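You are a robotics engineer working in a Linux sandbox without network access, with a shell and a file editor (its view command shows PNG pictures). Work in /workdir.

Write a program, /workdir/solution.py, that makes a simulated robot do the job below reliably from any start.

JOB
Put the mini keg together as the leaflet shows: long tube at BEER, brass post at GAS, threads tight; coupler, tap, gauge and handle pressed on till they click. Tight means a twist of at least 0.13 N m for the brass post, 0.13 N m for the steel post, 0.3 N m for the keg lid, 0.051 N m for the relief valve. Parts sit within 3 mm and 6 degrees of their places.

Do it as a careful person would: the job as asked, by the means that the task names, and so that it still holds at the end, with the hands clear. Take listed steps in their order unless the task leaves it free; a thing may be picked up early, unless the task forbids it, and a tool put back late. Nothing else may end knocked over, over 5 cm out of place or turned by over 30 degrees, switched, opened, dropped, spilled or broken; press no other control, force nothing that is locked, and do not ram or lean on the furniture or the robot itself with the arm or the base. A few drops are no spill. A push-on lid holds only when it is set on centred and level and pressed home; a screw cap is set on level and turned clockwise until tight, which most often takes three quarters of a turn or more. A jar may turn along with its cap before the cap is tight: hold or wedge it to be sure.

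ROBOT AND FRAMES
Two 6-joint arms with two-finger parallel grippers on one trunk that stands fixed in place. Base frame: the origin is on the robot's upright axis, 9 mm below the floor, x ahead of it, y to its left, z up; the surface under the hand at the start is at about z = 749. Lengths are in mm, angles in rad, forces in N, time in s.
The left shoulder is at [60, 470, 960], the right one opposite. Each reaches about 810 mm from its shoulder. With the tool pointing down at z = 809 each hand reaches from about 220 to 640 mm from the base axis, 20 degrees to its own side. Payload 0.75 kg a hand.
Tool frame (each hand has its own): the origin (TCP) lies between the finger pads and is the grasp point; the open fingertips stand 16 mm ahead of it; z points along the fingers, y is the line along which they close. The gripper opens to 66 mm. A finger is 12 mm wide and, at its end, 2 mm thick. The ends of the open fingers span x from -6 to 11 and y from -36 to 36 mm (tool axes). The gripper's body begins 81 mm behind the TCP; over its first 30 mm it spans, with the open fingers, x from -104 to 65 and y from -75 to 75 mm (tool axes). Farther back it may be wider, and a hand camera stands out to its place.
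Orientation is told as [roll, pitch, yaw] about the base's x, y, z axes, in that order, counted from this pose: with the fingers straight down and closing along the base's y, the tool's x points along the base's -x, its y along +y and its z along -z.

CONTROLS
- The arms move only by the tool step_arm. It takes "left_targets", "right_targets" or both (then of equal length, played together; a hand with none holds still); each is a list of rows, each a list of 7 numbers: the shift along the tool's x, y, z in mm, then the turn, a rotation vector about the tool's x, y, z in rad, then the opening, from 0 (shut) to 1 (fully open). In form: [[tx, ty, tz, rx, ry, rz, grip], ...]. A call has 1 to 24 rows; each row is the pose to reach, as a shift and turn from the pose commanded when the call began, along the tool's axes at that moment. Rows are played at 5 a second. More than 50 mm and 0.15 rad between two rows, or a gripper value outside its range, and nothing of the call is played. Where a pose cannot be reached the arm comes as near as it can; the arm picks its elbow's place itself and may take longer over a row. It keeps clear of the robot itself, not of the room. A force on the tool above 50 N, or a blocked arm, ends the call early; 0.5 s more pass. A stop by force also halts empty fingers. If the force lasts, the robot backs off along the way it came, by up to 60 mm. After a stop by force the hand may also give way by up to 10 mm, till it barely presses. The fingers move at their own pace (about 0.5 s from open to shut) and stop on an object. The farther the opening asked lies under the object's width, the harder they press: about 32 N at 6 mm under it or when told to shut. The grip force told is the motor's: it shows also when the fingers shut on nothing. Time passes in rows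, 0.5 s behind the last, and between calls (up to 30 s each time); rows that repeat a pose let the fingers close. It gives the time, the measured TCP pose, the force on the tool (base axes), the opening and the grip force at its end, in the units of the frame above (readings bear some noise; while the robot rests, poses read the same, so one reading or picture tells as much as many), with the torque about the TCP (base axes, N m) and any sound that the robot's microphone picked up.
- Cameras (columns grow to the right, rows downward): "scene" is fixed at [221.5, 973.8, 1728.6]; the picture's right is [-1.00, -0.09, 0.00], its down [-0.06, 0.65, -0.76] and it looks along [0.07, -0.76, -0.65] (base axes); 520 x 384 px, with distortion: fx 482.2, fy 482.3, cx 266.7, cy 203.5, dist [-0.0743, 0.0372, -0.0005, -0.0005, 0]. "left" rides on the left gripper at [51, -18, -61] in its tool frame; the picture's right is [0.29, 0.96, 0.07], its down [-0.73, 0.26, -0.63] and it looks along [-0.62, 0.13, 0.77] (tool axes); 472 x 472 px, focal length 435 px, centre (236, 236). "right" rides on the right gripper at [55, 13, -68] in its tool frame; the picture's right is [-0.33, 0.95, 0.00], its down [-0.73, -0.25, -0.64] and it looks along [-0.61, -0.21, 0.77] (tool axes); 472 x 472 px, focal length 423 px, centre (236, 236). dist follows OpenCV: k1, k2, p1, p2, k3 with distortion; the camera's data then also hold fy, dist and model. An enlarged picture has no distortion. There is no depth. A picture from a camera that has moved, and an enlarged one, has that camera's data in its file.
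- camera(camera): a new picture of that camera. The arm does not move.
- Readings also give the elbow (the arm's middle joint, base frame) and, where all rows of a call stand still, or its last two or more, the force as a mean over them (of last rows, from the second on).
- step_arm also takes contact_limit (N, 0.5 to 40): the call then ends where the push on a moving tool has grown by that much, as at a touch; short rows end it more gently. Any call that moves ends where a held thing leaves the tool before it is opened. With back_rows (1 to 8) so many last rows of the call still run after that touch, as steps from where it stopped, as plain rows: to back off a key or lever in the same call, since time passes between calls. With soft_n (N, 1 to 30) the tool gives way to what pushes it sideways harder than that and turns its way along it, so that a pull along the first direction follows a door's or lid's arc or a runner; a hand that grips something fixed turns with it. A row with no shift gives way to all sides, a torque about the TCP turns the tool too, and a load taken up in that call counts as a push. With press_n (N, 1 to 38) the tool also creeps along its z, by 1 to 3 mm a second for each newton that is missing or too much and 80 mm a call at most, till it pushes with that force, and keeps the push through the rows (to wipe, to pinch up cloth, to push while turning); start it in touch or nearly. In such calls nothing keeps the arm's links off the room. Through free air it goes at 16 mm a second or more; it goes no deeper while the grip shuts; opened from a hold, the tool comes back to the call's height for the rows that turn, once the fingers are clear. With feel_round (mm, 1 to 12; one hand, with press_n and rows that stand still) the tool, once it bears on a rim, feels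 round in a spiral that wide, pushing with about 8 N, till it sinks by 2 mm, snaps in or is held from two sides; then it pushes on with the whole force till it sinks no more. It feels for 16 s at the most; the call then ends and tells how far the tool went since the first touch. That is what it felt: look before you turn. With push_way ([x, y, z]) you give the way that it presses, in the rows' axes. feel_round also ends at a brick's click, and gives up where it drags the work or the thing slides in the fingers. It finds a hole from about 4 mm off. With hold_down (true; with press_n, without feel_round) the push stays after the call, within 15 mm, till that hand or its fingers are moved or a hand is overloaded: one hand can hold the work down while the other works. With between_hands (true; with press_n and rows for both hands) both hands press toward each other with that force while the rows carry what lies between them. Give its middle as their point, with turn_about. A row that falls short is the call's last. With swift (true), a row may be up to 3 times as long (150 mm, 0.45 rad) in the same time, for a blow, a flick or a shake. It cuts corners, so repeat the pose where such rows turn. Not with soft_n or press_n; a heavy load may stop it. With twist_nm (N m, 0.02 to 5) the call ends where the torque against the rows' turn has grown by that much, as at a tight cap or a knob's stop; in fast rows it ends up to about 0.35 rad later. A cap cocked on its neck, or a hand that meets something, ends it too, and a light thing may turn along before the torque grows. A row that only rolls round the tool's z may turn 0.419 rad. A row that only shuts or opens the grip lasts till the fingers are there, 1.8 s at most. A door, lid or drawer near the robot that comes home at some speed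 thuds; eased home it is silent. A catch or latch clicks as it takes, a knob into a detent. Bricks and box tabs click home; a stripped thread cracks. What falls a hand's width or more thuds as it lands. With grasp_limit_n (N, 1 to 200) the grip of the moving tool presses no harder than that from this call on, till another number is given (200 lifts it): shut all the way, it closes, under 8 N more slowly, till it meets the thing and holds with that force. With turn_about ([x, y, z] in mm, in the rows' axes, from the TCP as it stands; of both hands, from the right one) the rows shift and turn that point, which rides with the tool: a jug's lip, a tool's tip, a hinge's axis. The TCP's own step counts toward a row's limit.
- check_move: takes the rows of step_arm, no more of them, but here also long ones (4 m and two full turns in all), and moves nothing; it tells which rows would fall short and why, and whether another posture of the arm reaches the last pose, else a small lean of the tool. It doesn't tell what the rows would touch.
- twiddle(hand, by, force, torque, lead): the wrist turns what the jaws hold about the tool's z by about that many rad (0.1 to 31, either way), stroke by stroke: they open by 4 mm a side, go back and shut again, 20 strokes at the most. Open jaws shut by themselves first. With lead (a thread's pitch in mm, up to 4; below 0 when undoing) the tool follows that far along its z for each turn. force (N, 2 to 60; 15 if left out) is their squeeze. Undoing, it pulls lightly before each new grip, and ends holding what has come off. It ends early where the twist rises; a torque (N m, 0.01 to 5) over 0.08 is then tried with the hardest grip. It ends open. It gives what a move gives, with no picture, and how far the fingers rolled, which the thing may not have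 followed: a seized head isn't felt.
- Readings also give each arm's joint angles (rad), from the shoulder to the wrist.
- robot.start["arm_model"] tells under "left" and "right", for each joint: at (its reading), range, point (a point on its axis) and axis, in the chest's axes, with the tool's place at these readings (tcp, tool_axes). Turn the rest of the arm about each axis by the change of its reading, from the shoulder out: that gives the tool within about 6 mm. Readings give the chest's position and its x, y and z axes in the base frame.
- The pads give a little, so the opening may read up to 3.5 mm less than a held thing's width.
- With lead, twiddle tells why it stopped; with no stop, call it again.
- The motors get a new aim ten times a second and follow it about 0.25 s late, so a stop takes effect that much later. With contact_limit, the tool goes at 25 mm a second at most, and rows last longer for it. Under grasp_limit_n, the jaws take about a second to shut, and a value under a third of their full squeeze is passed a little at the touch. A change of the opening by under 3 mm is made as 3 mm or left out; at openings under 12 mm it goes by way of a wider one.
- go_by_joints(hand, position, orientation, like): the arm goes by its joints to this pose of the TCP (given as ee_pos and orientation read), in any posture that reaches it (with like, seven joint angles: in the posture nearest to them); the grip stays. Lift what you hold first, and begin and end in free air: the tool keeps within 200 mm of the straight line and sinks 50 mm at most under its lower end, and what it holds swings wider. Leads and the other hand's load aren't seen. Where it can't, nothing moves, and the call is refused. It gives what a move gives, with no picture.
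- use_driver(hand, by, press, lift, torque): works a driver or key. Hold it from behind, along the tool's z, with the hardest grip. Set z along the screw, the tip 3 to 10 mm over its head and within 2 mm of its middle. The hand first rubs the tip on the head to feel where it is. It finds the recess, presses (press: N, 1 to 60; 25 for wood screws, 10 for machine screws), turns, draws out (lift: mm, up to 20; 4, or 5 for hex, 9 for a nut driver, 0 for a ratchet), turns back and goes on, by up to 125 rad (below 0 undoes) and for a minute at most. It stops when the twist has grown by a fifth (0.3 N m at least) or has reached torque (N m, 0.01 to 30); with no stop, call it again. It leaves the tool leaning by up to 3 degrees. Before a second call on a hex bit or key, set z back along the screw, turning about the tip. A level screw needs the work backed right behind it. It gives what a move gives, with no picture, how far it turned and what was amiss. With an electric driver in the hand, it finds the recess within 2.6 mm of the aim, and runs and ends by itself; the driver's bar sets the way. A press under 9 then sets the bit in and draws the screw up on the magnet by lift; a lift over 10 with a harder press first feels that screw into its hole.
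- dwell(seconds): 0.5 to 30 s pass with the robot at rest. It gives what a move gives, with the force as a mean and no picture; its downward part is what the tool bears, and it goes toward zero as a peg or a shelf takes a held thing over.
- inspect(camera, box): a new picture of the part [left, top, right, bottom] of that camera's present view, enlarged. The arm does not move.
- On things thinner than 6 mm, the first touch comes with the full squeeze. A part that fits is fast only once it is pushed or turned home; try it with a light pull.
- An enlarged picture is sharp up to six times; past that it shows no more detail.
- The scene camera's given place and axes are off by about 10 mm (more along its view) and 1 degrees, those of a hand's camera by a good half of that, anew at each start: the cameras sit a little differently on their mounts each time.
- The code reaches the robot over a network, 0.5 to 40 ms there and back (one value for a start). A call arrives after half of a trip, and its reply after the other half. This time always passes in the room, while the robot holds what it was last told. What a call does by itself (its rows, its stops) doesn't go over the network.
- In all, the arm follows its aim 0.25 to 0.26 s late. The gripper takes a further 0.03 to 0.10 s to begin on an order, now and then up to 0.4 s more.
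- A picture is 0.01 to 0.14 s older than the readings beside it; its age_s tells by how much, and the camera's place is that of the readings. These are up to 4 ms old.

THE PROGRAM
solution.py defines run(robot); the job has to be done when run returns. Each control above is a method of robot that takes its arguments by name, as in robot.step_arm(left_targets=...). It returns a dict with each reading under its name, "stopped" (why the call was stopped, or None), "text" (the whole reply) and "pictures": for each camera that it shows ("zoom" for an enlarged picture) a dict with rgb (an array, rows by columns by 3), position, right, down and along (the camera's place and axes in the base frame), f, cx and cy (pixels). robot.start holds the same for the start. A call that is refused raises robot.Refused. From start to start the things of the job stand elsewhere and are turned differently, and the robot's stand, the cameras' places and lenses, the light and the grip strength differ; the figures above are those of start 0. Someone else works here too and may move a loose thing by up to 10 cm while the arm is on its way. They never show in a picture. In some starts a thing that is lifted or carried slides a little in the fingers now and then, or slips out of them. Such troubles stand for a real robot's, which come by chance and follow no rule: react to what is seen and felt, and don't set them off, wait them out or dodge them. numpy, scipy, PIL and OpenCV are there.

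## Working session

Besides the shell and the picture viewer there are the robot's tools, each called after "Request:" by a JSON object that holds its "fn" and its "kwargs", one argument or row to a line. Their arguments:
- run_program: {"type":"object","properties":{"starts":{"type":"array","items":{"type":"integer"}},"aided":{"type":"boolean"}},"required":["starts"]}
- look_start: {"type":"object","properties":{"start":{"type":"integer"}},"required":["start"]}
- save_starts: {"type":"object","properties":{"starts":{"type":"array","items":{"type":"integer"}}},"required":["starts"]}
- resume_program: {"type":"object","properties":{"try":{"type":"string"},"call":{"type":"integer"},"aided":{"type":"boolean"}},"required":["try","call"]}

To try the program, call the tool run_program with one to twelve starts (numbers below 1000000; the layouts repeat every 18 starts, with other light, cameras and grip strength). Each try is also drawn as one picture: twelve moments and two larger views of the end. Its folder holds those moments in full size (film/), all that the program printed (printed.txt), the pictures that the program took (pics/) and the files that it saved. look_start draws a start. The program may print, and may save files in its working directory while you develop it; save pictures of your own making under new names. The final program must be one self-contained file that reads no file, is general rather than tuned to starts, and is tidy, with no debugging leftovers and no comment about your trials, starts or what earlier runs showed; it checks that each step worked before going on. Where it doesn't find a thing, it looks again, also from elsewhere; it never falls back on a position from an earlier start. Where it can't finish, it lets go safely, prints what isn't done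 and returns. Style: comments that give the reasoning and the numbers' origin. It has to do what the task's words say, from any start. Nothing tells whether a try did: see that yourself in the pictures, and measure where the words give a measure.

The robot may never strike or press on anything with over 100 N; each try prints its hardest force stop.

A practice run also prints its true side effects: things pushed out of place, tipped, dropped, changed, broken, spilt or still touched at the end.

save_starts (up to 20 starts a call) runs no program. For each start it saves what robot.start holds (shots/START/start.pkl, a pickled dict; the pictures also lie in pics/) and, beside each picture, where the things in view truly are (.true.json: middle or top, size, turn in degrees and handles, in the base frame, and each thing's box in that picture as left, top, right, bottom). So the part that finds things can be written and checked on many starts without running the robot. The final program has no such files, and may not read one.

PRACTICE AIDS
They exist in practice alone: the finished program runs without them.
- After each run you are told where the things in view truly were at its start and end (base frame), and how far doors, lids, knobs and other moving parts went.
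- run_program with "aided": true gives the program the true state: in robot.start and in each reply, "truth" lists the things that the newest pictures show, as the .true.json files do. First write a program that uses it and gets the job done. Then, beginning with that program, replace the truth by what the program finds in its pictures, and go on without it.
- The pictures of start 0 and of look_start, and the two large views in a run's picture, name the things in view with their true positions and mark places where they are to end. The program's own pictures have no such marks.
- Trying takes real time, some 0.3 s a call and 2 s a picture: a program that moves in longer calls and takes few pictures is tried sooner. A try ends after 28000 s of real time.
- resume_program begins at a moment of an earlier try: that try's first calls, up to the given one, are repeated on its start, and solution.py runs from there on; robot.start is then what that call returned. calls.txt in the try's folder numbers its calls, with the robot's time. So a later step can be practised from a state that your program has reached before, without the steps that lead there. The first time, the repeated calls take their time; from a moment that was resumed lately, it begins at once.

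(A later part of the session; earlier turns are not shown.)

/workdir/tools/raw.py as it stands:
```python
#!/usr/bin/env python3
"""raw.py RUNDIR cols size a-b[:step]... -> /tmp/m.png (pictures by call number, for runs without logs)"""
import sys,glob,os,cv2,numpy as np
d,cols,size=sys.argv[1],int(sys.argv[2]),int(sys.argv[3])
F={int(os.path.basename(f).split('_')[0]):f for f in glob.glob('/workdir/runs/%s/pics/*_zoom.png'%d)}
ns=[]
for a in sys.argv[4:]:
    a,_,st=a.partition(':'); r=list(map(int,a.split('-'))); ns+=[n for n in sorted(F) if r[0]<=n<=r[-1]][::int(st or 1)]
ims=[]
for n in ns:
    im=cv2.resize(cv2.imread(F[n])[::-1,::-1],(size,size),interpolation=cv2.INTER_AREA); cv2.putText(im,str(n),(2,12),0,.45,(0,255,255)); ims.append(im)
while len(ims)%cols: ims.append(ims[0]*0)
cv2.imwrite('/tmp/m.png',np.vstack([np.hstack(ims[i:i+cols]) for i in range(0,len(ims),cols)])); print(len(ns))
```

Request:
{"fn": "run_program", "kwargs": {
  "starts": [149,150,151,152,153,154],
  "aided": false
}}

```text
start 149: the program ran to its end; ended at 2377 s after 1652 calls; force stops 0; side effects: none; picture: runs/074_start149/film.png
truly, at the start (base frame, mm): mini keg middle [319.0, 143.0, 825.0], turned -105.0 degrees; short gas tube middle [305.0, 414.0, 761.0], turned 95.0 degrees; poppet middle [590.0, 302.0, 776.0], turned -106.0 degrees; long dip tube middle [630.0, 409.0, 819.0], turned 53.0 degrees; poppet middle [570.0, 248.0, 776.0], turned -50.0 degrees; lid seal middle [413.0, -66.0, 758.0], turned -99.0 degrees; brass post middle [459.0, 320.0, 748.0], turned -123.0 degrees; gas coupler middle [258.0, -29.0, 750.0], turned -165.0 degrees; steel post middle [457.0, 424.0, 748.0], turned 66.0 degrees; beer tap middle [338.0, -323.0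, 748.0], turned -23.0 degrees; keg lid middle [283.0, 521.0, 750.0], turned 162.0 degrees; relief valve middle [256.0, 336.0, 747.0], turned -4.0 degrees; pressure gauge middle [338.0, -110.0, 746.0], turned 74.0 degrees; tap handle middle [492.0, -151.0, 748.0], turned 33.0 degrees; drying board middle [401.0, -139.0, 747.0], turned -99.0 degrees; mini keg leaflet middle [647.0, -214.0, 867.0], turned -93.0 degrees
truly, at the end (base frame, mm): mini keg middle [316.0, 139.0, 825.0], turned -43.0 degrees; short gas tube middle [266.0, 186.0, 884.0], turned 114.0 degrees; poppet middle [368.0, 93.0, 916.0], turned -147.0 degrees; long dip tube middle [367.0, 93.0, 830.0], turned -107.0 degrees; poppet middle [266.0, 186.0, 916.0], turned -137.0 degrees; lid seal middle [316.0, 140.0, 896.0], turned -23.0 degrees; brass post middle [266.0, 186.0, 914.0], turned 59.0 degrees; gas coupler middle [261.0, 181.0, 941.0], turned -42.0 degrees; steel post middle [367.0, 93.0, 914.0], turned 57.0 degrees; beer tap middle [355.0, 79.0, 941.0], turned -41.0 degrees; keg lid middle [316.0, 139.0, 912.0], turned 160.0 degrees; relief valve middle [316.0, 139.0, 932.0], turned -42.0 degrees; pressure gauge middle [266.0, 186.0, 988.0], turned -43.0 degrees; tap handle middle [367.0, 93.0, 993.0], turned -96.0 degrees
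The keg is put together.

start 150: the program ran to its end; ended at 2534 s after 1799 calls; force stops 0; side effects: none; picture: runs/074_start150/film.png
truly, at the start (base frame, mm): mini keg middle [397.0, -79.0, 828.0], turned -3.0 degrees; short gas tube middle [527.0, 195.0, 766.0], turned 8.0 degrees; poppet middle [565.0, 129.0, 781.0], turned 128.0 degrees; long dip tube middle [571.0, 241.0, 823.0], turned -124.0 degrees; poppet middle [562.0, 73.0, 781.0], turned -177.0 degrees; lid seal middle [537.0, -373.0, 763.0], turned -93.0 degrees; brass post middle [310.0, 89.0, 753.0], turned 19.0 degrees; gas coupler middle [415.0, -288.0, 755.0], turned -106.0 degrees; steel post middle [635.0, -108.0, 753.0], turned 69.0 degrees; beer tap middle [315.0, -262.0, 753.0], turned 152.0 degrees; keg lid middle [345.0, 282.0, 755.0], turned 112.0 degrees; relief valve middle [354.0, 178.0, 752.0], turned 122.0 degrees; pressure gauge middle [526.0, -263.0, 751.0], turned -111.0 degrees; tap handle middle [399.0, -416.0, 753.0], turned 176.0 degrees; tube rack middle [566.0, 154.0, 758.0], turned -93.0 degrees
truly, at the end (base frame, mm): mini keg middle [291.0, -88.0, 828.0], turned -41.0 degrees; short gas tube middle [240.0, -43.0, 886.0], turned -33.0 degrees; poppet middle [342.0, -131.0, 918.0], turned -76.0 degrees; long dip tube middle [342.0, -132.0, 833.0], turned 168.0 degrees; poppet middle [240.0, -43.0, 918.0], turned 82.0 degrees; lid seal middle [291.0, -87.0, 898.0], turned -55.0 degrees; brass post middle [240.0, -43.0, 916.0], turned -42.0 degrees; gas coupler middle [236.0, -48.0, 942.0], turned -42.0 degrees; steel post middle [342.0, -132.0, 916.0], turned 123.0 degrees; beer tap middle [331.0, -145.0, 942.0], turned -41.0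 degrees; keg lid middle [291.0, -88.0, 914.0], turned -42.0 degrees; relief valve middle [291.0, -88.0, 933.0], turned -159.0 degrees; pressure gauge middle [240.0, -43.0, 988.0], turned -43.0 degrees; tap handle middle [342.0, -132.0, 993.0], turned -166.0 degrees; drying board middle [533.0, -444.0, 752.0], turned -93.0 degrees
The keg is put together.

start 151: the program ran to its end; ended at 2146 s after 1467 calls; force stops 0; side effects: none; picture: runs/074_start151/film.png
truly, at the start (base frame, mm): mini keg middle [319.0, 37.0, 825.0], turned -175.0 degrees; short gas tube middle [326.0, 323.0, 760.0], turned 88.0 degrees; poppet middle [557.0, 260.0, 775.0], turned 30.0 degrees; long dip tube middle [535.0, 376.0, 819.0], turned -54.0 degrees; poppet middle [568.0, 203.0, 775.0], turned -33.0 degrees; lid seal middle [486.0, -172.0, 757.0], turned -75.0 degrees; brass post middle [372.0, 235.0, 753.0], turned -105.0 degrees; gas coupler middle [566.0, 58.0, 749.0], turned 172.0 degrees; steel post middle [432.0, 257.0, 747.0], turned -74.0 degrees; beer tap middle [316.0, -356.0, 746.0], turned 79.0 degrees; keg lid middle [316.0, 408.0, 748.0], turned -104.0 degrees; relief valve middle [324.0, 239.0, 745.0], turned -104.0 degrees; pressure gauge middle [415.0, -196.0, 745.0], turned -71.0 degrees; tap handle middle [413.0, -129.0, 746.0], turned 151.0 degrees; tube rack middle [552.0, 287.0, 751.0], turned -79.0 degrees; drying board middle [505.0, -244.0, 746.0], turned -75.0 degrees
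truly, at the end (base frame, mm): mini keg middle [319.0, 41.0, 825.0], turned -176.0 degrees; short gas tube middle [389.0, 46.0, 885.0], turned 113.0 degrees; poppet middle [249.0, 36.0, 918.0], turned 26.0 degrees; long dip tube middle [248.0, 36.0, 830.0], turned -84.0 degrees; poppet middle [389.0, 46.0, 918.0], turned -56.0 degrees; lid seal middle [319.0, 41.0, 898.0], turned -42.0 degrees; brass post middle [389.0, 46.0, 916.0], turned -31.0 degrees; gas coupler middle [388.0, 54.0, 944.0], turned -172.0 degrees; steel post middle [248.0, 36.0, 916.0], turned -150.0 degrees; beer tap middle [247.0, 54.0, 944.0], turned -176.0 degrees; keg lid middle [319.0, 41.0, 914.0], turned 175.0 degrees; relief valve middle [319.0, 41.0, 934.0], turned -122.0 degrees; pressure gauge middle [389.0, 46.0, 992.0], turned -176.0 degrees; tap handle middle [248.0, 36.0, 997.0], turned -139.0 degrees; tube rack middle [551.0, 286.0, 751.0], turned -79.0 degrees; drying board middle [505.0, -244.0, 746.0], turned -75.0 degrees
The keg is put together.

start 152: the program ran to its end; ended at 2164 s after 1525 calls; force stops 0; side effects: none; picture: runs/074_start152/film.png
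truly, at the start (base frame, mm): mini keg middle [425.0, -139.0, 815.0], turned 12.0 degrees; short gas tube middle [660.0, 63.0, 756.0], turned -74.0 degrees; poppet middle [480.0, 142.0, 770.0], turned -61.0 degrees; long dip tube middle [562.0, 210.0, 810.0], turned -108.0 degrees; poppet middle [439.0, 107.0, 770.0], turned -113.0 degrees; lid seal middle [411.0, -343.0, 753.0], turned -105.0 degrees; brass post middle [297.0, -19.0, 744.0], turned 100.0 degrees; gas coupler middle [488.0, -357.0, 746.0], turned -112.0 degrees; steel post middle [389.0, 76.0, 744.0], turned -150.0 degrees; beer tap middle [463.0, -498.0, 743.0], turned -23.0 degrees; keg lid middle [410.0, 276.0, 745.0], turned -97.0 degrees; relief valve middle [292.0, 93.0, 743.0], turned 34.0 degrees; pressure gauge middle [246.0, -586.0, 742.0], turned 53.0 degrees; tap handle middle [409.0, -560.0, 743.0], turned -39.0 degrees; tube rack middle [499.0, 157.0, 748.0], turned -140.0 degrees; drying board middle [393.0, -408.0, 743.0], turned -105.0 degrees
truly, at the end (base frame, mm): mini keg middle [281.0, -88.0, 815.0], turned 12.0 degrees; short gas tube middle [218.0, -101.0, 870.0], turned -98.0 degrees; poppet middle [343.0, -75.0, 900.0], turned -126.0 degrees; long dip tube middle [343.0, -76.0, 820.0], turned -139.0 degrees; poppet middle [218.0, -101.0, 900.0], turned -130.0 degrees; lid seal middle [280.0, -89.0, 881.0], turned 43.0 degrees; brass post middle [218.0, -101.0, 898.0], turned -79.0 degrees; gas coupler middle [220.0, -108.0, 923.0], turned 14.0 degrees; steel post middle [343.0, -75.0, 898.0], turned -172.0 degrees; beer tap middle [346.0, -91.0, 923.0], turned 12.0 degrees; keg lid middle [281.0, -88.0, 896.0], turned -100.0 degrees; relief valve middle [281.0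, -88.0, 914.0], turned -56.0 degrees; pressure gauge middle [218.0, -101.0, 966.0], turned 12.0 degrees; tap handle middle [343.0, -75.0, 971.0], turned -30.0 degrees; drying board middle [393.0, -408.0, 743.0], turned -105.0 degrees; mini keg leaflet middle [654.0, -538.0, 874.0], turned -100.0 degrees
The keg is put together.

start 153: the program ran to its end; ended at 2852 s after 2029 calls; force stops 0; side effects: none; picture: runs/074_start153/film.png
truly, at the start (base frame, mm): mini keg middle [515.0, -3.0, 830.0], turned -101.0 degrees; short gas tube middle [732.0, 255.0, 769.0], turned 118.0 degrees; poppet middle [516.0, 197.0, 783.0], turned -76.0 degrees; long dip tube middle [538.0, 304.0, 825.0], turned -127.0 degrees; poppet middle [505.0, 144.0, 783.0], turned 30.0 degrees; lid seal middle [522.0, -236.0, 766.0], turned -75.0 degrees; brass post middle [427.0, 120.0, 757.0], turned -178.0 degrees; gas coupler middle [359.0, 111.0, 759.0], turned -18.0 degrees; steel post middle [379.0, 181.0, 757.0], turned -120.0 degrees; beer tap middle [385.0, -250.0, 756.0], turned 19.0 degrees; keg lid middle [411.0, 425.0, 759.0], turned 110.0 degrees; relief valve middle [294.0, 35.0, 756.0], turned -143.0 degrees; pressure gauge middle [290.0, -74.0, 755.0], turned -125.0 degrees; tap handle middle [368.0, -328.0, 756.0], turned -101.0 degrees; tube rack middle [521.0, 222.0, 761.0], turned -102.0 degrees; drying board middle [540.0, -303.0, 756.0], turned -75.0 degrees
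truly, at the end (base frame, mm): mini keg middle [312.0, -41.0, 830.0], turned 140.0 degrees; short gas tube middle [362.0, -84.0, 886.0], turned -69.0 degrees; poppet middle [262.0, 2.0, 917.0], turned 170.0 degrees; long dip tube middle [262.0, 2.0, 835.0], turned -164.0 degrees; poppet middle [362.0, -84.0, 917.0], turned -129.0 degrees; brass post middle [362.0, -84.0, 915.0], turned 81.0 degrees; gas coupler middle [366.0, -78.0, 941.0], turned 140.0 degrees; steel post middle [262.0, 1.0, 915.0], turned -174.0 degrees; beer tap middle [273.0, 14.0, 941.0], turned 139.0 degrees; keg lid middle [312.0, -41.0, 913.0], turned 122.0 degrees; relief valve middle [312.0, -41.0, 932.0], turned -89.0 degrees; pressure gauge middle [362.0, -84.0, 986.0], turned 140.0 degrees; tap handle middle [262.0, 1.0, 991.0], turned -138.0 degrees; drying board middle [540.0, -303.0, 756.0], turned -75.0 degrees; tube rack middle [519.0, 222.0, 761.0], turned -102.0 degrees
The keg is put together.

start 154: the program ran to its end; ended at 2181 s after 1553 calls; force stops 0; side effects: none; picture: runs/074_start154/film.png
truly, at the start (base frame, mm): mini keg middle [551.0, 38.0, 819.0], turned -84.0 degrees; short gas tube middle [654.0, 258.0, 756.0], turned 96.0 degrees; poppet middle [475.0, 321.0, 771.0], turned -2.0 degrees; poppet middle [495.0, 268.0, 771.0], turned 150.0 degrees; lid seal middle [561.0, -157.0, 753.0], turned -79.0 degrees; brass post middle [294.0, 98.0, 744.0], turned 99.0 degrees; gas coupler middle [342.0, -304.0, 745.0], turned 148.0 degrees; steel post middle [409.0, 164.0, 744.0], turned 109.0 degrees; beer tap middle [491.0, -304.0, 743.0], turned -76.0 degrees; keg lid middle [331.0, 321.0, 745.0], turned 20.0 degrees; relief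 valve middle [355.0, 242.0, 742.0], turned 115.0 degrees; pressure gauge middle [355.0, -193.0, 741.0], turned 164.0 degrees; tap handle middle [394.0, -89.0, 743.0], turned -59.0 degrees; tube rack middle [465.0, 345.0, 748.0], turned -69.0 degrees
truly, at the end (base frame, mm): mini keg middle [318.0, 13.0, 819.0], turned -87.0 degrees; short gas tube middle [314.0, 81.0, 878.0], turned -100.0 degrees; poppet middle [321.0, -55.0, 910.0], turned -13.0 degrees; poppet middle [313.0, 81.0, 910.0], turned 7.0 degrees; brass post middle [314.0, 82.0, 908.0], turned 90.0 degrees; gas coupler middle [307.0, 81.0, 935.0], turned -87.0 degrees; steel post middle [322.0, -55.0, 908.0], turned 47.0 degrees; beer tap middle [304.0, -56.0, 935.0], turned -88.0 degrees; keg lid middle [318.0, 13.0, 906.0], turned -132.0 degrees; relief valve middle [318.0, 13.0, 925.0], turned -1.0 degrees; pressure gauge middle [314.0, 82.0, 982.0], turned -87.0 degrees; tap handle middle [322.0, -55.0, 987.0], turned -64.0 degrees; tube rack middle [461.0, 347.0, 748.0], turned -70.0 degrees
The keg is put together.
```

```bash
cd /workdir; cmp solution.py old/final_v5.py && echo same
```

```text
same
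```

Request:
{"fn": "run_program", "kwargs": {
  "starts": [155,156,157,158,159,160],
  "aided": false
}}

```text
start 155: the program ran to its end; ended at 2482 s after 1756 calls; force stops 0; side effects: none; picture: runs/075_start155/film.png
truly, at the start (base frame, mm): mini keg middle [480.0, -27.0, 813.0], turned -145.0 degrees; short gas tube middle [420.0, 235.0, 754.0], turned -51.0 degrees; poppet middle [648.0, 229.0, 767.0], turned -158.0 degrees; long dip tube middle [674.0, 333.0, 808.0], turned -27.0 degrees; poppet middle [635.0, 176.0, 767.0], turned 71.0 degrees; lid seal middle [569.0, -192.0, 751.0], turned -93.0 degrees; brass post middle [424.0, 183.0, 742.0], turned 9.0 degrees; gas coupler middle [433.0, -195.0, 743.0], turned -6.0 degrees; steel post middle [530.0, 343.0, 747.0], turned 139.0 degrees; beer tap middle [332.0, -249.0, 741.0], turned -30.0 degrees; keg lid middle [545.0, 205.0, 743.0], turned -72.0 degrees; relief valve middle [520.0, 453.0, 740.0], turned 55.0 degrees; pressure gauge middle [484.0, -280.0, 740.0], turned -101.0 degrees; tap handle middle [382.0, -341.0, 741.0], turned -144.0 degrees
truly, at the end (base frame, mm): mini keg middle [375.0, -31.0, 813.0], turned -90.0 degrees; short gas tube middle [376.0, 34.0, 868.0], turned 127.0 degrees; poppet middle [375.0, 34.0, 898.0], turned -98.0 degrees; long dip tube middle [375.0, -95.0, 818.0], turned -16.0 degrees; poppet middle [375.0, -96.0, 898.0], turned 101.0 degrees; lid seal middle [375.0, -31.0, 880.0], turned -46.0 degrees; brass post middle [375.0, 34.0, 896.0], turned -155.0 degrees; gas coupler middle [368.0, 34.0, 921.0], turned -90.0 degrees; steel post middle [375.0, -95.0, 896.0], turned 160.0 degrees; beer tap middle [358.0, -95.0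, 921.0], turned -90.0 degrees; keg lid middle [375.0, -31.0, 894.0], turned -163.0 degrees; relief valve middle [375.0, -31.0, 913.0], turned 49.0 degrees; pressure gauge middle [375.0, 34.0, 965.0], turned -91.0 degrees; tap handle middle [375.0, -95.0, 970.0], turned 141.0 degrees
The keg is put together.

start 156: the program ran to its end; ended at 2165 s after 1449 calls; force stops 0; side effects: none; picture: runs/075_start156/film.png
truly, at the start (base frame, mm): mini keg middle [384.0, -101.0, 819.0], turned 55.0 degrees; short gas tube middle [558.0, 210.0, 759.0], turned -65.0 degrees; poppet middle [461.0, 186.0, 773.0], turned 15.0 degrees; long dip tube middle [443.0, 293.0, 814.0], turned -152.0 degrees; poppet middle [470.0, 132.0, 773.0], turned -146.0 degrees; lid seal middle [501.0, -262.0, 756.0], turned -89.0 degrees; brass post middle [440.0, 415.0, 747.0], turned -178.0 degrees; gas coupler middle [614.0, 5.0, 749.0], turned 2.0 degrees; steel post middle [303.0, 91.0, 747.0], turned -178.0 degrees; beer tap middle [417.0, -464.0, 746.0], turned -28.0 degrees; keg lid middle [316.0, 194.0, 749.0], turned -114.0 degrees; relief valve middle [357.0, 100.0, 746.0], turned 27.0 degrees; pressure gauge middle [577.0, -267.0, 745.0], turned 41.0 degrees; tap handle middle [400.0, -380.0, 746.0], turned -134.0 degrees; tube rack middle [457.0, 210.0, 751.0], turned -80.0 degrees; drying board middle [502.0, -332.0, 746.0], turned -89.0 degrees
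truly, at the end (base frame, mm): mini keg middle [288.0, -100.0, 819.0], turned 25.0 degrees; short gas tube middle [230.0, -128.0, 875.0], turned -9.0 degrees; poppet middle [348.0, -72.0, 906.0], turned -49.0 degrees; long dip tube middle [347.0, -72.0, 824.0], turned -169.0 degrees; poppet middle [230.0, -127.0, 906.0], turned 154.0 degrees; lid seal middle [289.0, -99.0, 887.0], turned -107.0 degrees; brass post middle [229.0, -128.0, 904.0], turned 18.0 degrees; gas coupler middle [232.0, -134.0, 930.0], turned 26.0 degrees; steel post middle [347.0, -72.0, 904.0], turned -55.0 degrees; beer tap middle [354.0, -87.0, 930.0], turned 25.0 degrees; keg lid middle [288.0, -100.0, 902.0], turned -171.0 degrees; relief valve middle [288.0, -100.0, 921.0], turned 8.0 degrees; pressure gauge middle [229.0, -128.0, 974.0], turned 26.0 degrees; tap handle middle [347.0, -72.0, 979.0], turned -87.0 degrees; drying board middle [502.0, -332.0, 746.0], turned -89.0 degrees; tube rack middle [456.0, 212.0, 751.0], turned -80.0 degrees
The keg is put together.

start 157: the program ran to its end; ended at 2124 s after 1460 calls; force stops 0; side effects: none; picture: runs/075_start157/film.png
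truly, at the start (base frame, mm): mini keg middle [500.0, -13.0, 820.0], turned -86.0 degrees; short gas tube middle [559.0, 367.0, 761.0], turned -42.0 degrees; poppet middle [546.0, 193.0, 775.0], turned -139.0 degrees; long dip tube middle [537.0, 299.0, 815.0], turned 98.0 degrees; poppet middle [550.0, 141.0, 775.0], turned -53.0 degrees; lid seal middle [508.0, -264.0, 759.0], turned -86.0 degrees; brass post middle [470.0, 130.0, 749.0], turned -62.0 degrees; gas coupler middle [404.0, -178.0, 751.0], turned -76.0 degrees; steel post middle [444.0, 244.0, 749.0], turned -141.0 degrees; beer tap middle [323.0, -319.0, 749.0], turned 77.0 degrees; keg lid middle [366.0, 159.0, 751.0], turned -62.0 degrees; relief valve middle [318.0, -1.0, 748.0], turned -163.0 degrees; pressure gauge middle [566.0, -160.0, 748.0], turned -54.0 degrees; tap handle middle [605.0, -292.0, 749.0], turned 9.0 degrees; tube rack middle [544.0, 217.0, 753.0], turned -85.0 degrees; drying board middle [512.0, -331.0, 748.0], turned -86.0 degrees
truly, at the end (base frame, mm): mini keg middle [327.0, -26.0, 820.0], turned -87.0 degrees; poppet middle [324.0, 37.0, 904.0], turned 165.0 degrees; long dip tube middle [331.0, -89.0, 824.0], turned -177.0 degrees; poppet middle [331.0, -89.0, 904.0], turned -67.0 degrees; brass post middle [324.0, 37.0, 902.0], turned 163.0 degrees; gas coupler middle [317.0, 37.0, 926.0], turned -87.0 degrees; steel post middle [331.0, -89.0, 902.0], turned -123.0 degrees; beer tap middle [315.0, -90.0, 926.0], turned -86.0 degrees; keg lid middle [327.0, -26.0, 900.0], turned 76.0 degrees; relief valve middle [327.0, -26.0, 918.0], turned -47.0 degrees; pressure gauge middle [324.0, 37.0, 970.0], turned -87.0 degrees; tap handle middle [331.0, -89.0,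 975.0], turned -51.0 degrees; drying board middle [512.0, -331.0, 748.0], turned -86.0 degrees
The keg is put together.

start 158: the program ran to its end; ended at 4177 s after 2358 calls; force stops 0; side effects: none; picture: runs/075_start158/film.png
truly, at the start (base frame, mm): mini keg middle [474.0, -4.0, 823.0], turned 145.0 degrees; short gas tube middle [696.0, 150.0, 757.0], turned 121.0 degrees; poppet middle [529.0, 264.0, 772.0], turned -90.0 degrees; long dip tube middle [549.0, 382.0, 817.0], turned 147.0 degrees; poppet middle [519.0, 205.0, 772.0], turned -149.0 degrees; lid seal middle [607.0, -226.0, 754.0], turned -92.0 degrees; brass post middle [301.0, 129.0, 744.0], turned 137.0 degrees; gas coupler middle [475.0, -228.0, 746.0], turned 128.0 degrees; steel post middle [341.0, 238.0, 744.0], turned 140.0 degrees; beer tap middle [393.0, -279.0, 743.0], turned 172.0 degrees; keg lid middle [373.0, 434.0, 745.0], turned 124.0 degrees; relief valve middle [415.0, 152.0, 742.0], turned 162.0 degrees; pressure gauge middle [381.0, -363.0, 742.0], turned -86.0 degrees; tap handle middle [631.0, -115.0, 743.0], turned 113.0 degrees; tube rack middle [533.0, 291.0, 748.0], turned -100.0 degrees
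truly, at the end (base frame, mm): mini keg middle [361.0, -43.0, 823.0], turned 111.0 degrees; short gas tube middle [387.0, -109.0, 884.0], turned 139.0 degrees; poppet middle [387.0, -108.0, 917.0], turned -158.0 degrees; poppet middle [335.0, 23.0, 917.0], turned -176.0 degrees; lid seal middle [362.0, -43.0, 897.0], turned -55.0 degrees; gas coupler middle [394.0, -107.0, 943.0], turned 111.0 degrees; steel post middle [335.0, 24.0, 915.0], turned 84.0 degrees; beer tap middle [398.0, -349.0, 747.0], turned -159.0 degrees; keg lid middle [361.0, -43.0, 913.0], turned 19.0 degrees; relief valve middle [361.0, -43.0, 933.0], turned -60.0 degrees; pressure gauge middle [375.0, -380.0, 742.0], turned -93.0 degrees; tap handle middle [631.0, -115.0, 743.0], turned 113.0 degrees; tube rack middle [533.0, 291.0, 748.0], turned -99.0 degrees
Gave up: the tap is not found.
Not done: tap, gauge, handle.

start 159: the program ran to its end; ended at 2320 s after 1543 calls; force stops 0; side effects: none; picture: runs/075_start159/film.png
truly, at the start (base frame, mm): mini keg middle [473.0, 62.0, 821.0], turned -8.0 degrees; short gas tube middle [631.0, 314.0, 759.0], turned -110.0 degrees; poppet middle [513.0, 311.0, 773.0], turned 12.0 degrees; long dip tube middle [513.0, 424.0, 816.0], turned -59.0 degrees; poppet middle [513.0, 254.0, 773.0], turned -123.0 degrees; lid seal middle [408.0, -233.0, 756.0], turned -71.0 degrees; brass post middle [437.0, 374.0, 746.0], turned -4.0 degrees; gas coupler middle [323.0, 53.0, 748.0], turned 179.0 degrees; steel post middle [320.0, 127.0, 746.0], turned -78.0 degrees; beer tap middle [306.0, -81.0, 745.0], turned 153.0 degrees; keg lid middle [283.0, 402.0, 747.0], turned -110.0 degrees; relief valve middle [263.0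, 313.0, 744.0], turned -70.0 degrees; pressure gauge middle [449.0, -339.0, 754.0], turned 74.0 degrees; tap handle middle [532.0, -99.0, 745.0], turned -127.0 degrees; drying board middle [431.0, -302.0, 745.0], turned -71.0 degrees
truly, at the end (base frame, mm): mini keg middle [300.0, 108.0, 821.0], turned -23.0 degrees; short gas tube middle [238.0, 134.0, 879.0], turned -152.0 degrees; poppet middle [362.0, 81.0, 911.0], turned 34.0 degrees; long dip tube middle [362.0, 81.0, 826.0], turned -98.0 degrees; poppet middle [238.0, 135.0, 911.0], turned 179.0 degrees; lid seal middle [301.0, 107.0, 891.0], turned -169.0 degrees; brass post middle [238.0, 135.0, 909.0], turned 51.0 degrees; gas coupler middle [235.0, 128.0, 935.0], turned -23.0 degrees; steel post middle [362.0, 81.0, 909.0], turned -102.0 degrees; beer tap middle [355.0, 65.0, 935.0], turned -23.0 degrees; keg lid middle [300.0, 108.0, 907.0], turned 64.0 degrees; relief valve middle [300.0, 108.0, 926.0], turned 149.0 degrees; pressure gauge middle [238.0, 135.0, 982.0], turned -22.0 degrees; tap handle middle [362.0, 81.0, 987.0], turned -46.0 degrees; drying board middle [431.0, -302.0, 745.0], turned -71.0 degrees; tube rack middle [511.0, 337.0, 750.0], turned -90.0 degrees
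The keg is put together.

start 160: the program ran to its end; ended at 2666 s after 1747 calls; force stops 0; side effects: none; picture: runs/075_start160/film.png
truly, at the start (base frame, mm): mini keg middle [439.0, -92.0, 820.0], turned 65.0 degrees; short gas tube middle [624.0, 132.0, 762.0], turned 104.0 degrees; poppet middle [485.0, 219.0, 776.0], turned -142.0 degrees; long dip tube middle [481.0, 325.0, 816.0], turned -169.0 degrees; poppet middle [488.0, 166.0, 776.0], turned -42.0 degrees; lid seal middle [450.0, -287.0, 759.0], turned -95.0 degrees; brass post middle [347.0, 156.0, 750.0], turned 33.0 degrees; gas coupler middle [326.0, -268.0, 752.0], turned -104.0 degrees; steel post middle [453.0, 100.0, 750.0], turned -164.0 degrees; beer tap middle [557.0, -360.0, 749.0], turned -37.0 degrees; keg lid middle [258.0, 311.0, 751.0], turned -162.0 degrees; relief valve middle [297.0, 40.0, 748.0], turned -52.0 degrees; pressure gauge middle [249.0, -250.0, 748.0], turned 82.0 degrees; tap handle middle [406.0, -518.0, 749.0], turned -41.0 degrees; tube rack middle [484.0, 243.0, 754.0], turned -87.0 degrees; drying board middle [443.0, -354.0, 749.0], turned -95.0 degrees
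truly, at the end (base frame, mm): mini keg middle [283.0, -19.0, 820.0], turned 63.0 degrees; short gas tube middle [255.0, -76.0, 875.0], turned 124.0 degrees; poppet middle [313.0, 38.0, 905.0], turned -167.0 degrees; poppet middle [254.0, -77.0, 905.0], turned 12.0 degrees; lid seal middle [284.0, -18.0, 887.0], turned 64.0 degrees; brass post middle [255.0, -76.0, 903.0], turned -3.0 degrees; gas coupler middle [261.0, -79.0, 928.0], turned 64.0 degrees; steel post middle [312.0, 38.0, 903.0], turned -93.0 degrees; beer tap middle [327.0, 31.0, 928.0], turned 64.0 degrees; keg lid middle [283.0, -19.0, 901.0], turned -88.0 degrees; relief valve middle [283.0, -19.0, 919.0], turned 105.0 degrees; pressure gauge middle [255.0, -76.0, 972.0], turned 64.0 degrees; tap handle middle [312.0, 38.0, 976.0], turned -150.0 degrees; drying board middle [443.0, -354.0, 749.0], turned -95.0 degrees; tube rack middle [483.0, 243.0, 754.0], turned -88.0 degrees
The keg is put together.
```

```bash
cd /workdir; cmp solution.py old/final_v5.py && echo same; grep -n "go_by" runs/075_start158/calls.txt | awk -F: '{n=$1; if(n-p>1){ if(c>=4) printf "%d-%d ", s,p; s=n;c=0}; c++; p=n}' | tr ' ' '\n' | tail -14 | tr '\n' ' '; echo; ls runs/075_start158/pics | grep png | sort -n | awk -F_ '$1>1200 && $1<1480 {printf "%s ", $1}'
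```

```text
same
1002-1005 1039-1046 1056-1061 1071-1074 1084-1091 1101-1104 1107-1140 1157-1160 1177-1180 1199-1202 1205-1213 1225-1238 1255-1258 1352-1355 
1206 1207 1208 1209 1212 1214 1217 1229 1230 1231 1232 1235 1236 1237 1238 1243 1244 1245 1246 1254 1255 1256 1257 1260 1280 1281 1282 1283 1306 1307 1308 1309 1313 1315 1317 1328 1331 1332 1333 1334 1337 1338 1339 1340 1343 1346 1348 1350 1353 1355 1357 1360 1362 1364 1366 1368 1370 1373 1376 1378 1380 1382 1384 1386 1388 1391 1395 1397 1401 1403 1406 1408 1410 1412 1414 1416 1427 1431 1432 1433 1434 1437 1438 1439 1440 1443 1447 1449 1451 1453 1455 1457 1461 1463 1465 1467 1469 1471 1474 1476 1478 
```

View /workdir/runs/075_start158/film.png

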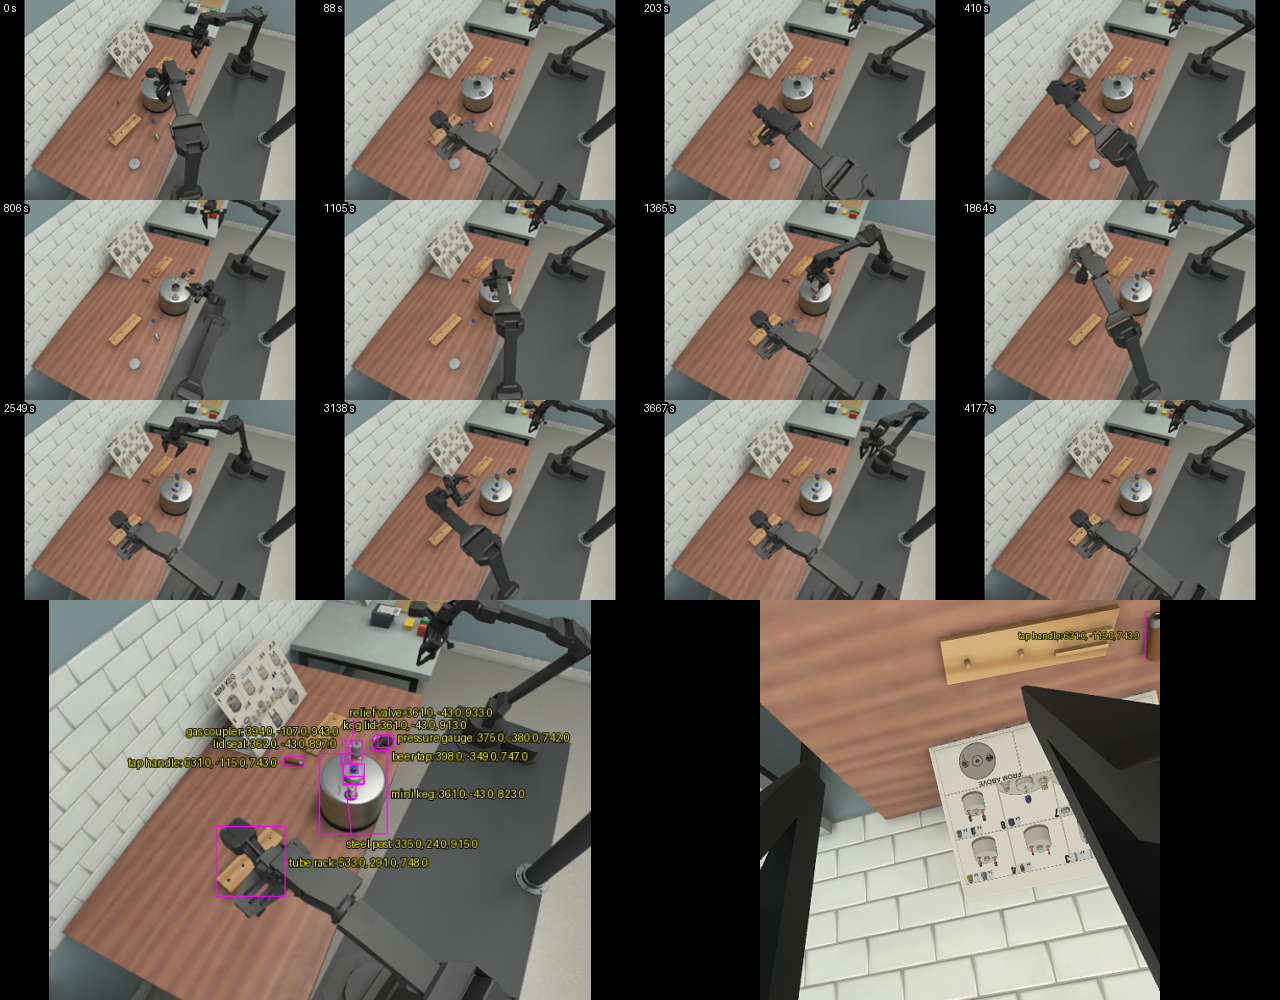

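```bash
cd /workdir; python3 tools/raw.py 075_start158 6 240 1313-1346 1395-1447
```

```text
35
```

View /tmp/m.png

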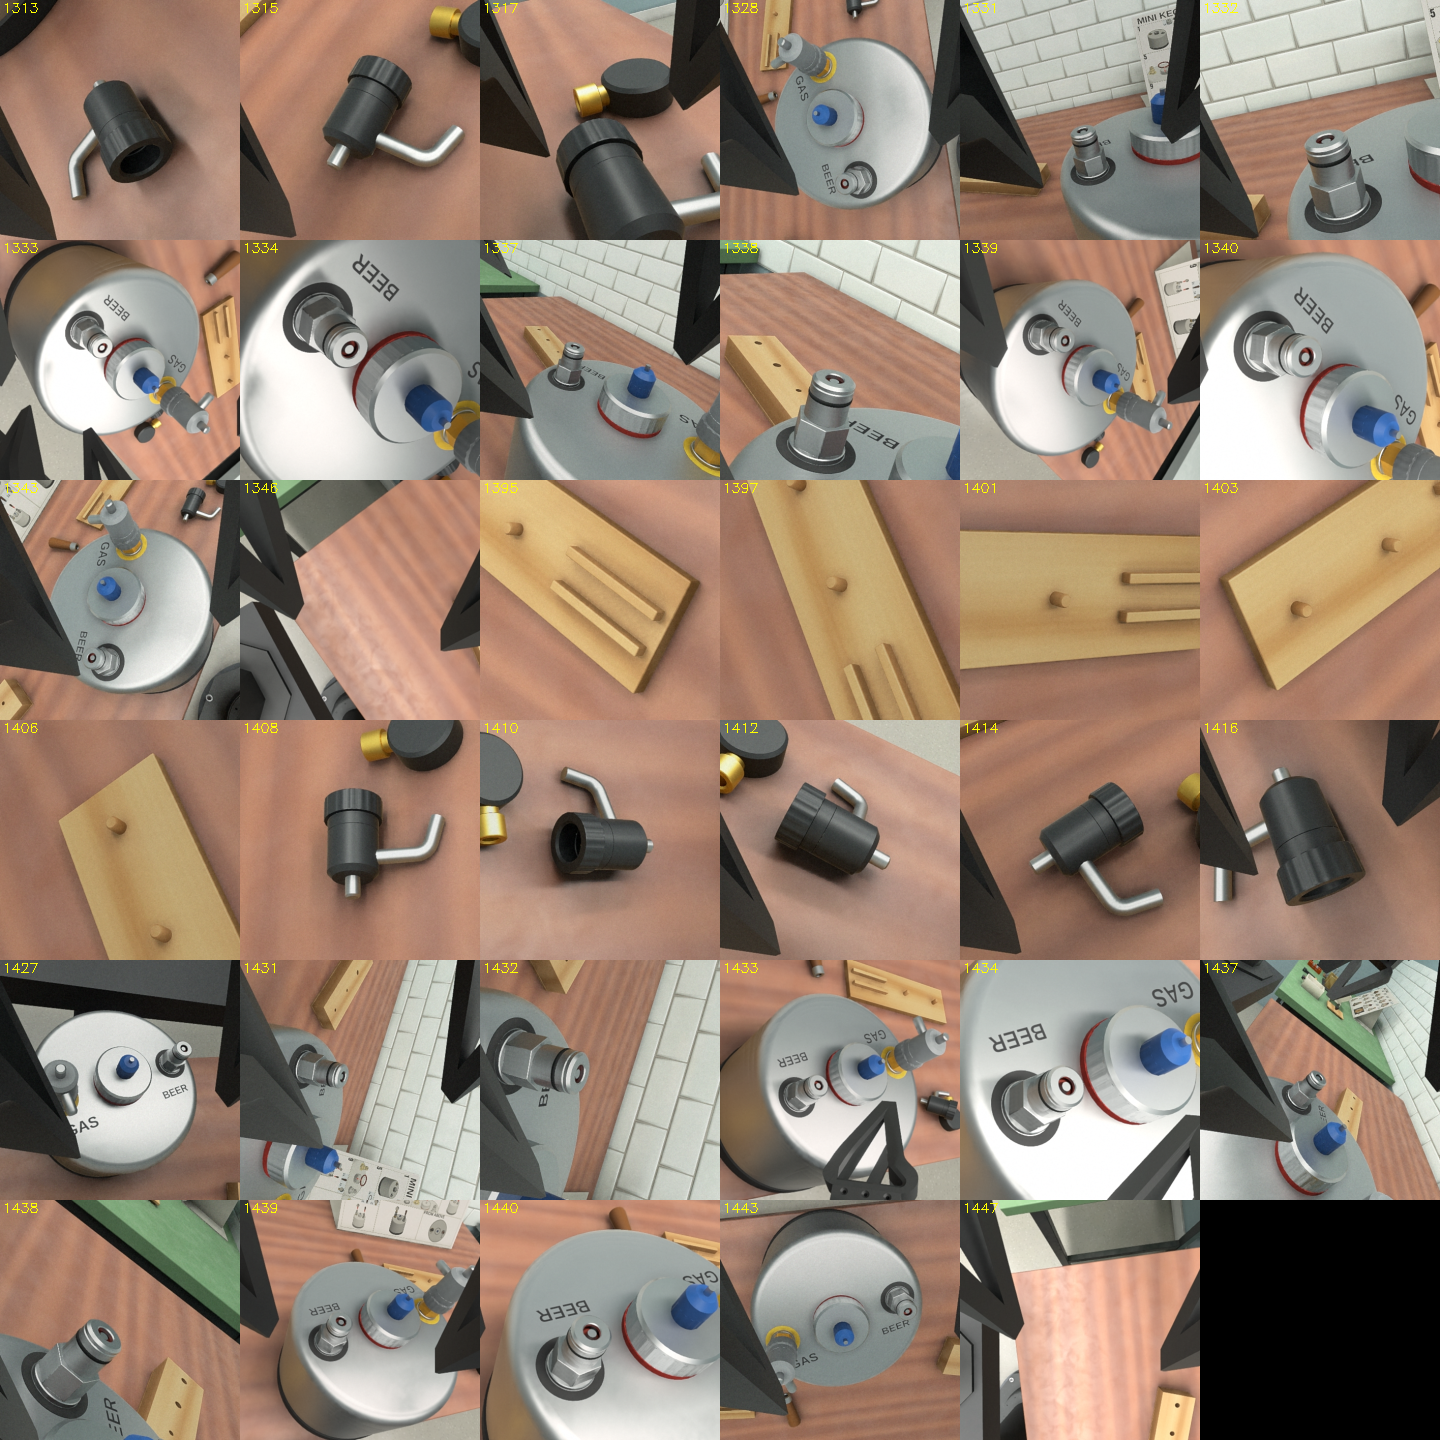

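```bash
cd /workdir; python3 tools/raw.py 075_start158 6 240 1486-1535; sed -n '/^def overlap/,$p' src/62*
```

```text
18
def overlap(part, T, other, theirs):
    apart = cdist(apply(T, part.skin[::20]), apply(theirs, other.skin[::20]))
    return min(apart.min(0).mean(), apart.min(1).mean()) < 9


def allot(missing, finds):
    """Share out the places where something was seen among the missing parts, so that the fits add up best."""
    places = []
    for part, fit in sorted(finds, key=lambda find: -find[1].score):
        fits = next((fits for first, T, fits in places if overlap(part, fit.T, first, T)), {})
        if not fits:
            places.append((part, fit.T, fits))
        fits.setdefault(part.name, fit)
    gains = np.array([[fits[part.name].score - LIKELY if part.name in fits else 0 for *_, fits in places] for part in missing])
    return {missing[i]: places[j][2][missing[i].name] for i, j in zip(*linear_sum_assignment(-gains)) if gains[i, j] > 0}


def survey(room):
    """Map the table, and find the loose parts whose places are not known."""
    pictures = []
    for arm in room.arms:
        park(arm)
    with room.unsurveyed():
        for arm in room.arms:
            for x, y in ((330, 540), (330, 320), (330, 100), (600, 100), (600, 320), (600, 540)):
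                scatter = np.r_[room.chance.uniform(-40, 40, 2), 0]  # another survey sees behind other things
                watch(arm, np.array([x, y * arm.sign, room.table]) + scatter, 1.5, room.things, far=430)
                pictures.append(arm.look())
            park(arm)
        plan = TableMap(room, pictures)
        room.forget(*room.holders, room.backdrop, *(part for part in room.loose if part.in_hand is None and plan.lacks(part)))
        room.top, room.backdrop = plan.top, Thing("backdrop", [Backdrop(plan.behind)], at(0, 0, room.table))
        seen = filter(plan.find_holder, (Thing(name, sized(name, room.scale)) for name in ("rack", "board")))
        room.holders = list({holder.name: holder for holder in [*room.holders, *seen]}.values())
        room.things += [room.backdrop, *room.holders]
        # Each spot is the point under it, how far round it to search, and the picture's middle height and span.
        spots = []
        for holder in room.holders:
            places, look = (SLOTS, (7, 45, 100)) if holder.name == "rack" else ((-66, 0, 66), (36, 20, 140))
            spots += [(apply(holder.T, EX * x * room.scale), *look) for x in places]
        spots += [(foot, 30, 15, 140) for foot in plan.spots()]
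        spots += [(apply(room.keg.T, 55 * direction(angle, 0)), 40, 15, 160) for angle in SPINS[3::6]]
        missing = [part for part in room.loose if part not in room.things]
        finds, chosen = [], {}
        for foot, reach, height, span in spots:
            sure = [part for part, fit in chosen.items() if fit.score > SURE]
            if len(sure) == len(missing):
                break
            with contextlib.suppress(Trouble):
                views = close_ups(room, foot + EZ * height, span, room.loose + room.holders, 320)
                log("SPOT", foot.round(1).tolist(), reach)
                for part in {part.name: part for part in missing}.values():
                    fit = recognise(room, views, part, foot, reach)
                    if fit.score > 0.15:
                        log("   ", part.name, fit.score, np.array(fit.parts), fit.count, apply(fit.T, part.middle))
                    if fit.score > LIKELY and not any(overlap(part, fit.T, other, other.T)
                                                      for other in room.loose + room.fitted if other not in missing):
                        finds.append((part, fit))
            chosen = allot(missing, finds)
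    for part, fit in chosen.items():
        log("found", part.name, fit.score, apply(fit.T, part.middle), fit.T[2, :3])
        part.T = fit.T
        room.things.append(part)


def examine(room, part):
    """Measure a loose part's pose from near by. Gives whether it is where it was."""
    foot = np.r_[part.centre[:2], room.keg.place[2] if part.centre[2] > room.keg.place[2] else room.table]
    pictures = close_ups(room, part.centre, part.length + 70, [part], 170 + part.length / 2)
    fit = recognise(room, pictures, part, foot, 7 if part.name in RACKED and part.T[2, 2] > 0.9 else 22)
    log("examine", part.name, fit.score, np.array(getattr(fit, "parts", 0)), difference(fit.T, part.T)[:3], fit.T[2, :3])
    if fit.score > LIKELY:
        part.T = fit.T
    else:
        room.forget(part)
    return fit.score > LIKELY
```

View /tmp/m.png

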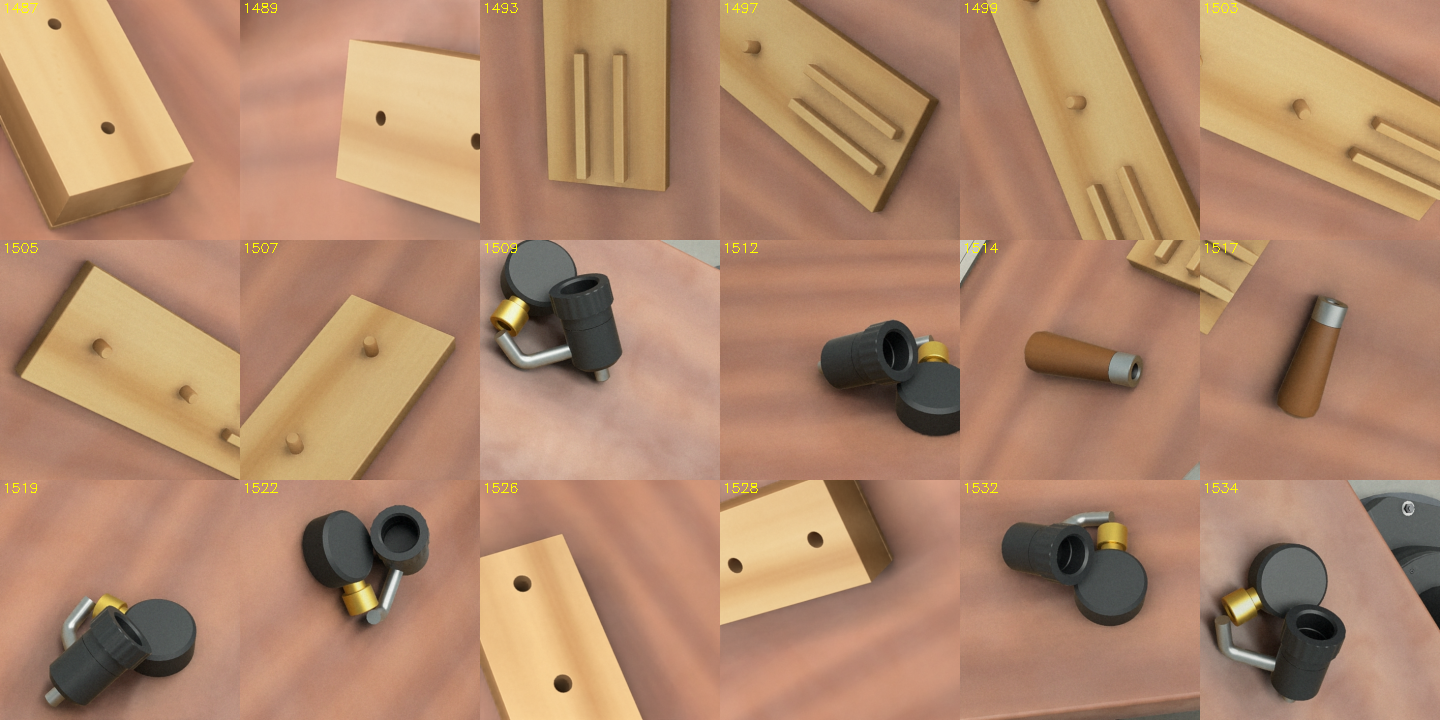

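```bash
cd /workdir; for d in runs/074_start149 runs/075_start160; do cmp solution.py $d/solution.py && echo "same as $d"; done; python3 -m py_compile solution.py && echo compiles; grep -nE "^(import|from) " solution.py; grep -nE "[^.a-z_]log\(|[^a-z_]open\(|truth|pickle|__import__|TODO|start [0-9]+" solution.py
```

```text
same as runs/074_start149
same as runs/075_start160
compiles
7:import collections
8:import contextlib
9:import functools
10:import itertools
12:import cv2
13:import numpy as np
14:from scipy import ndimage
15:from scipy.optimize import least_squares, linear_sum_assignment
16:from scipy.spatial.distance import cdist
17:from scipy.spatial.transform import Rotation
```

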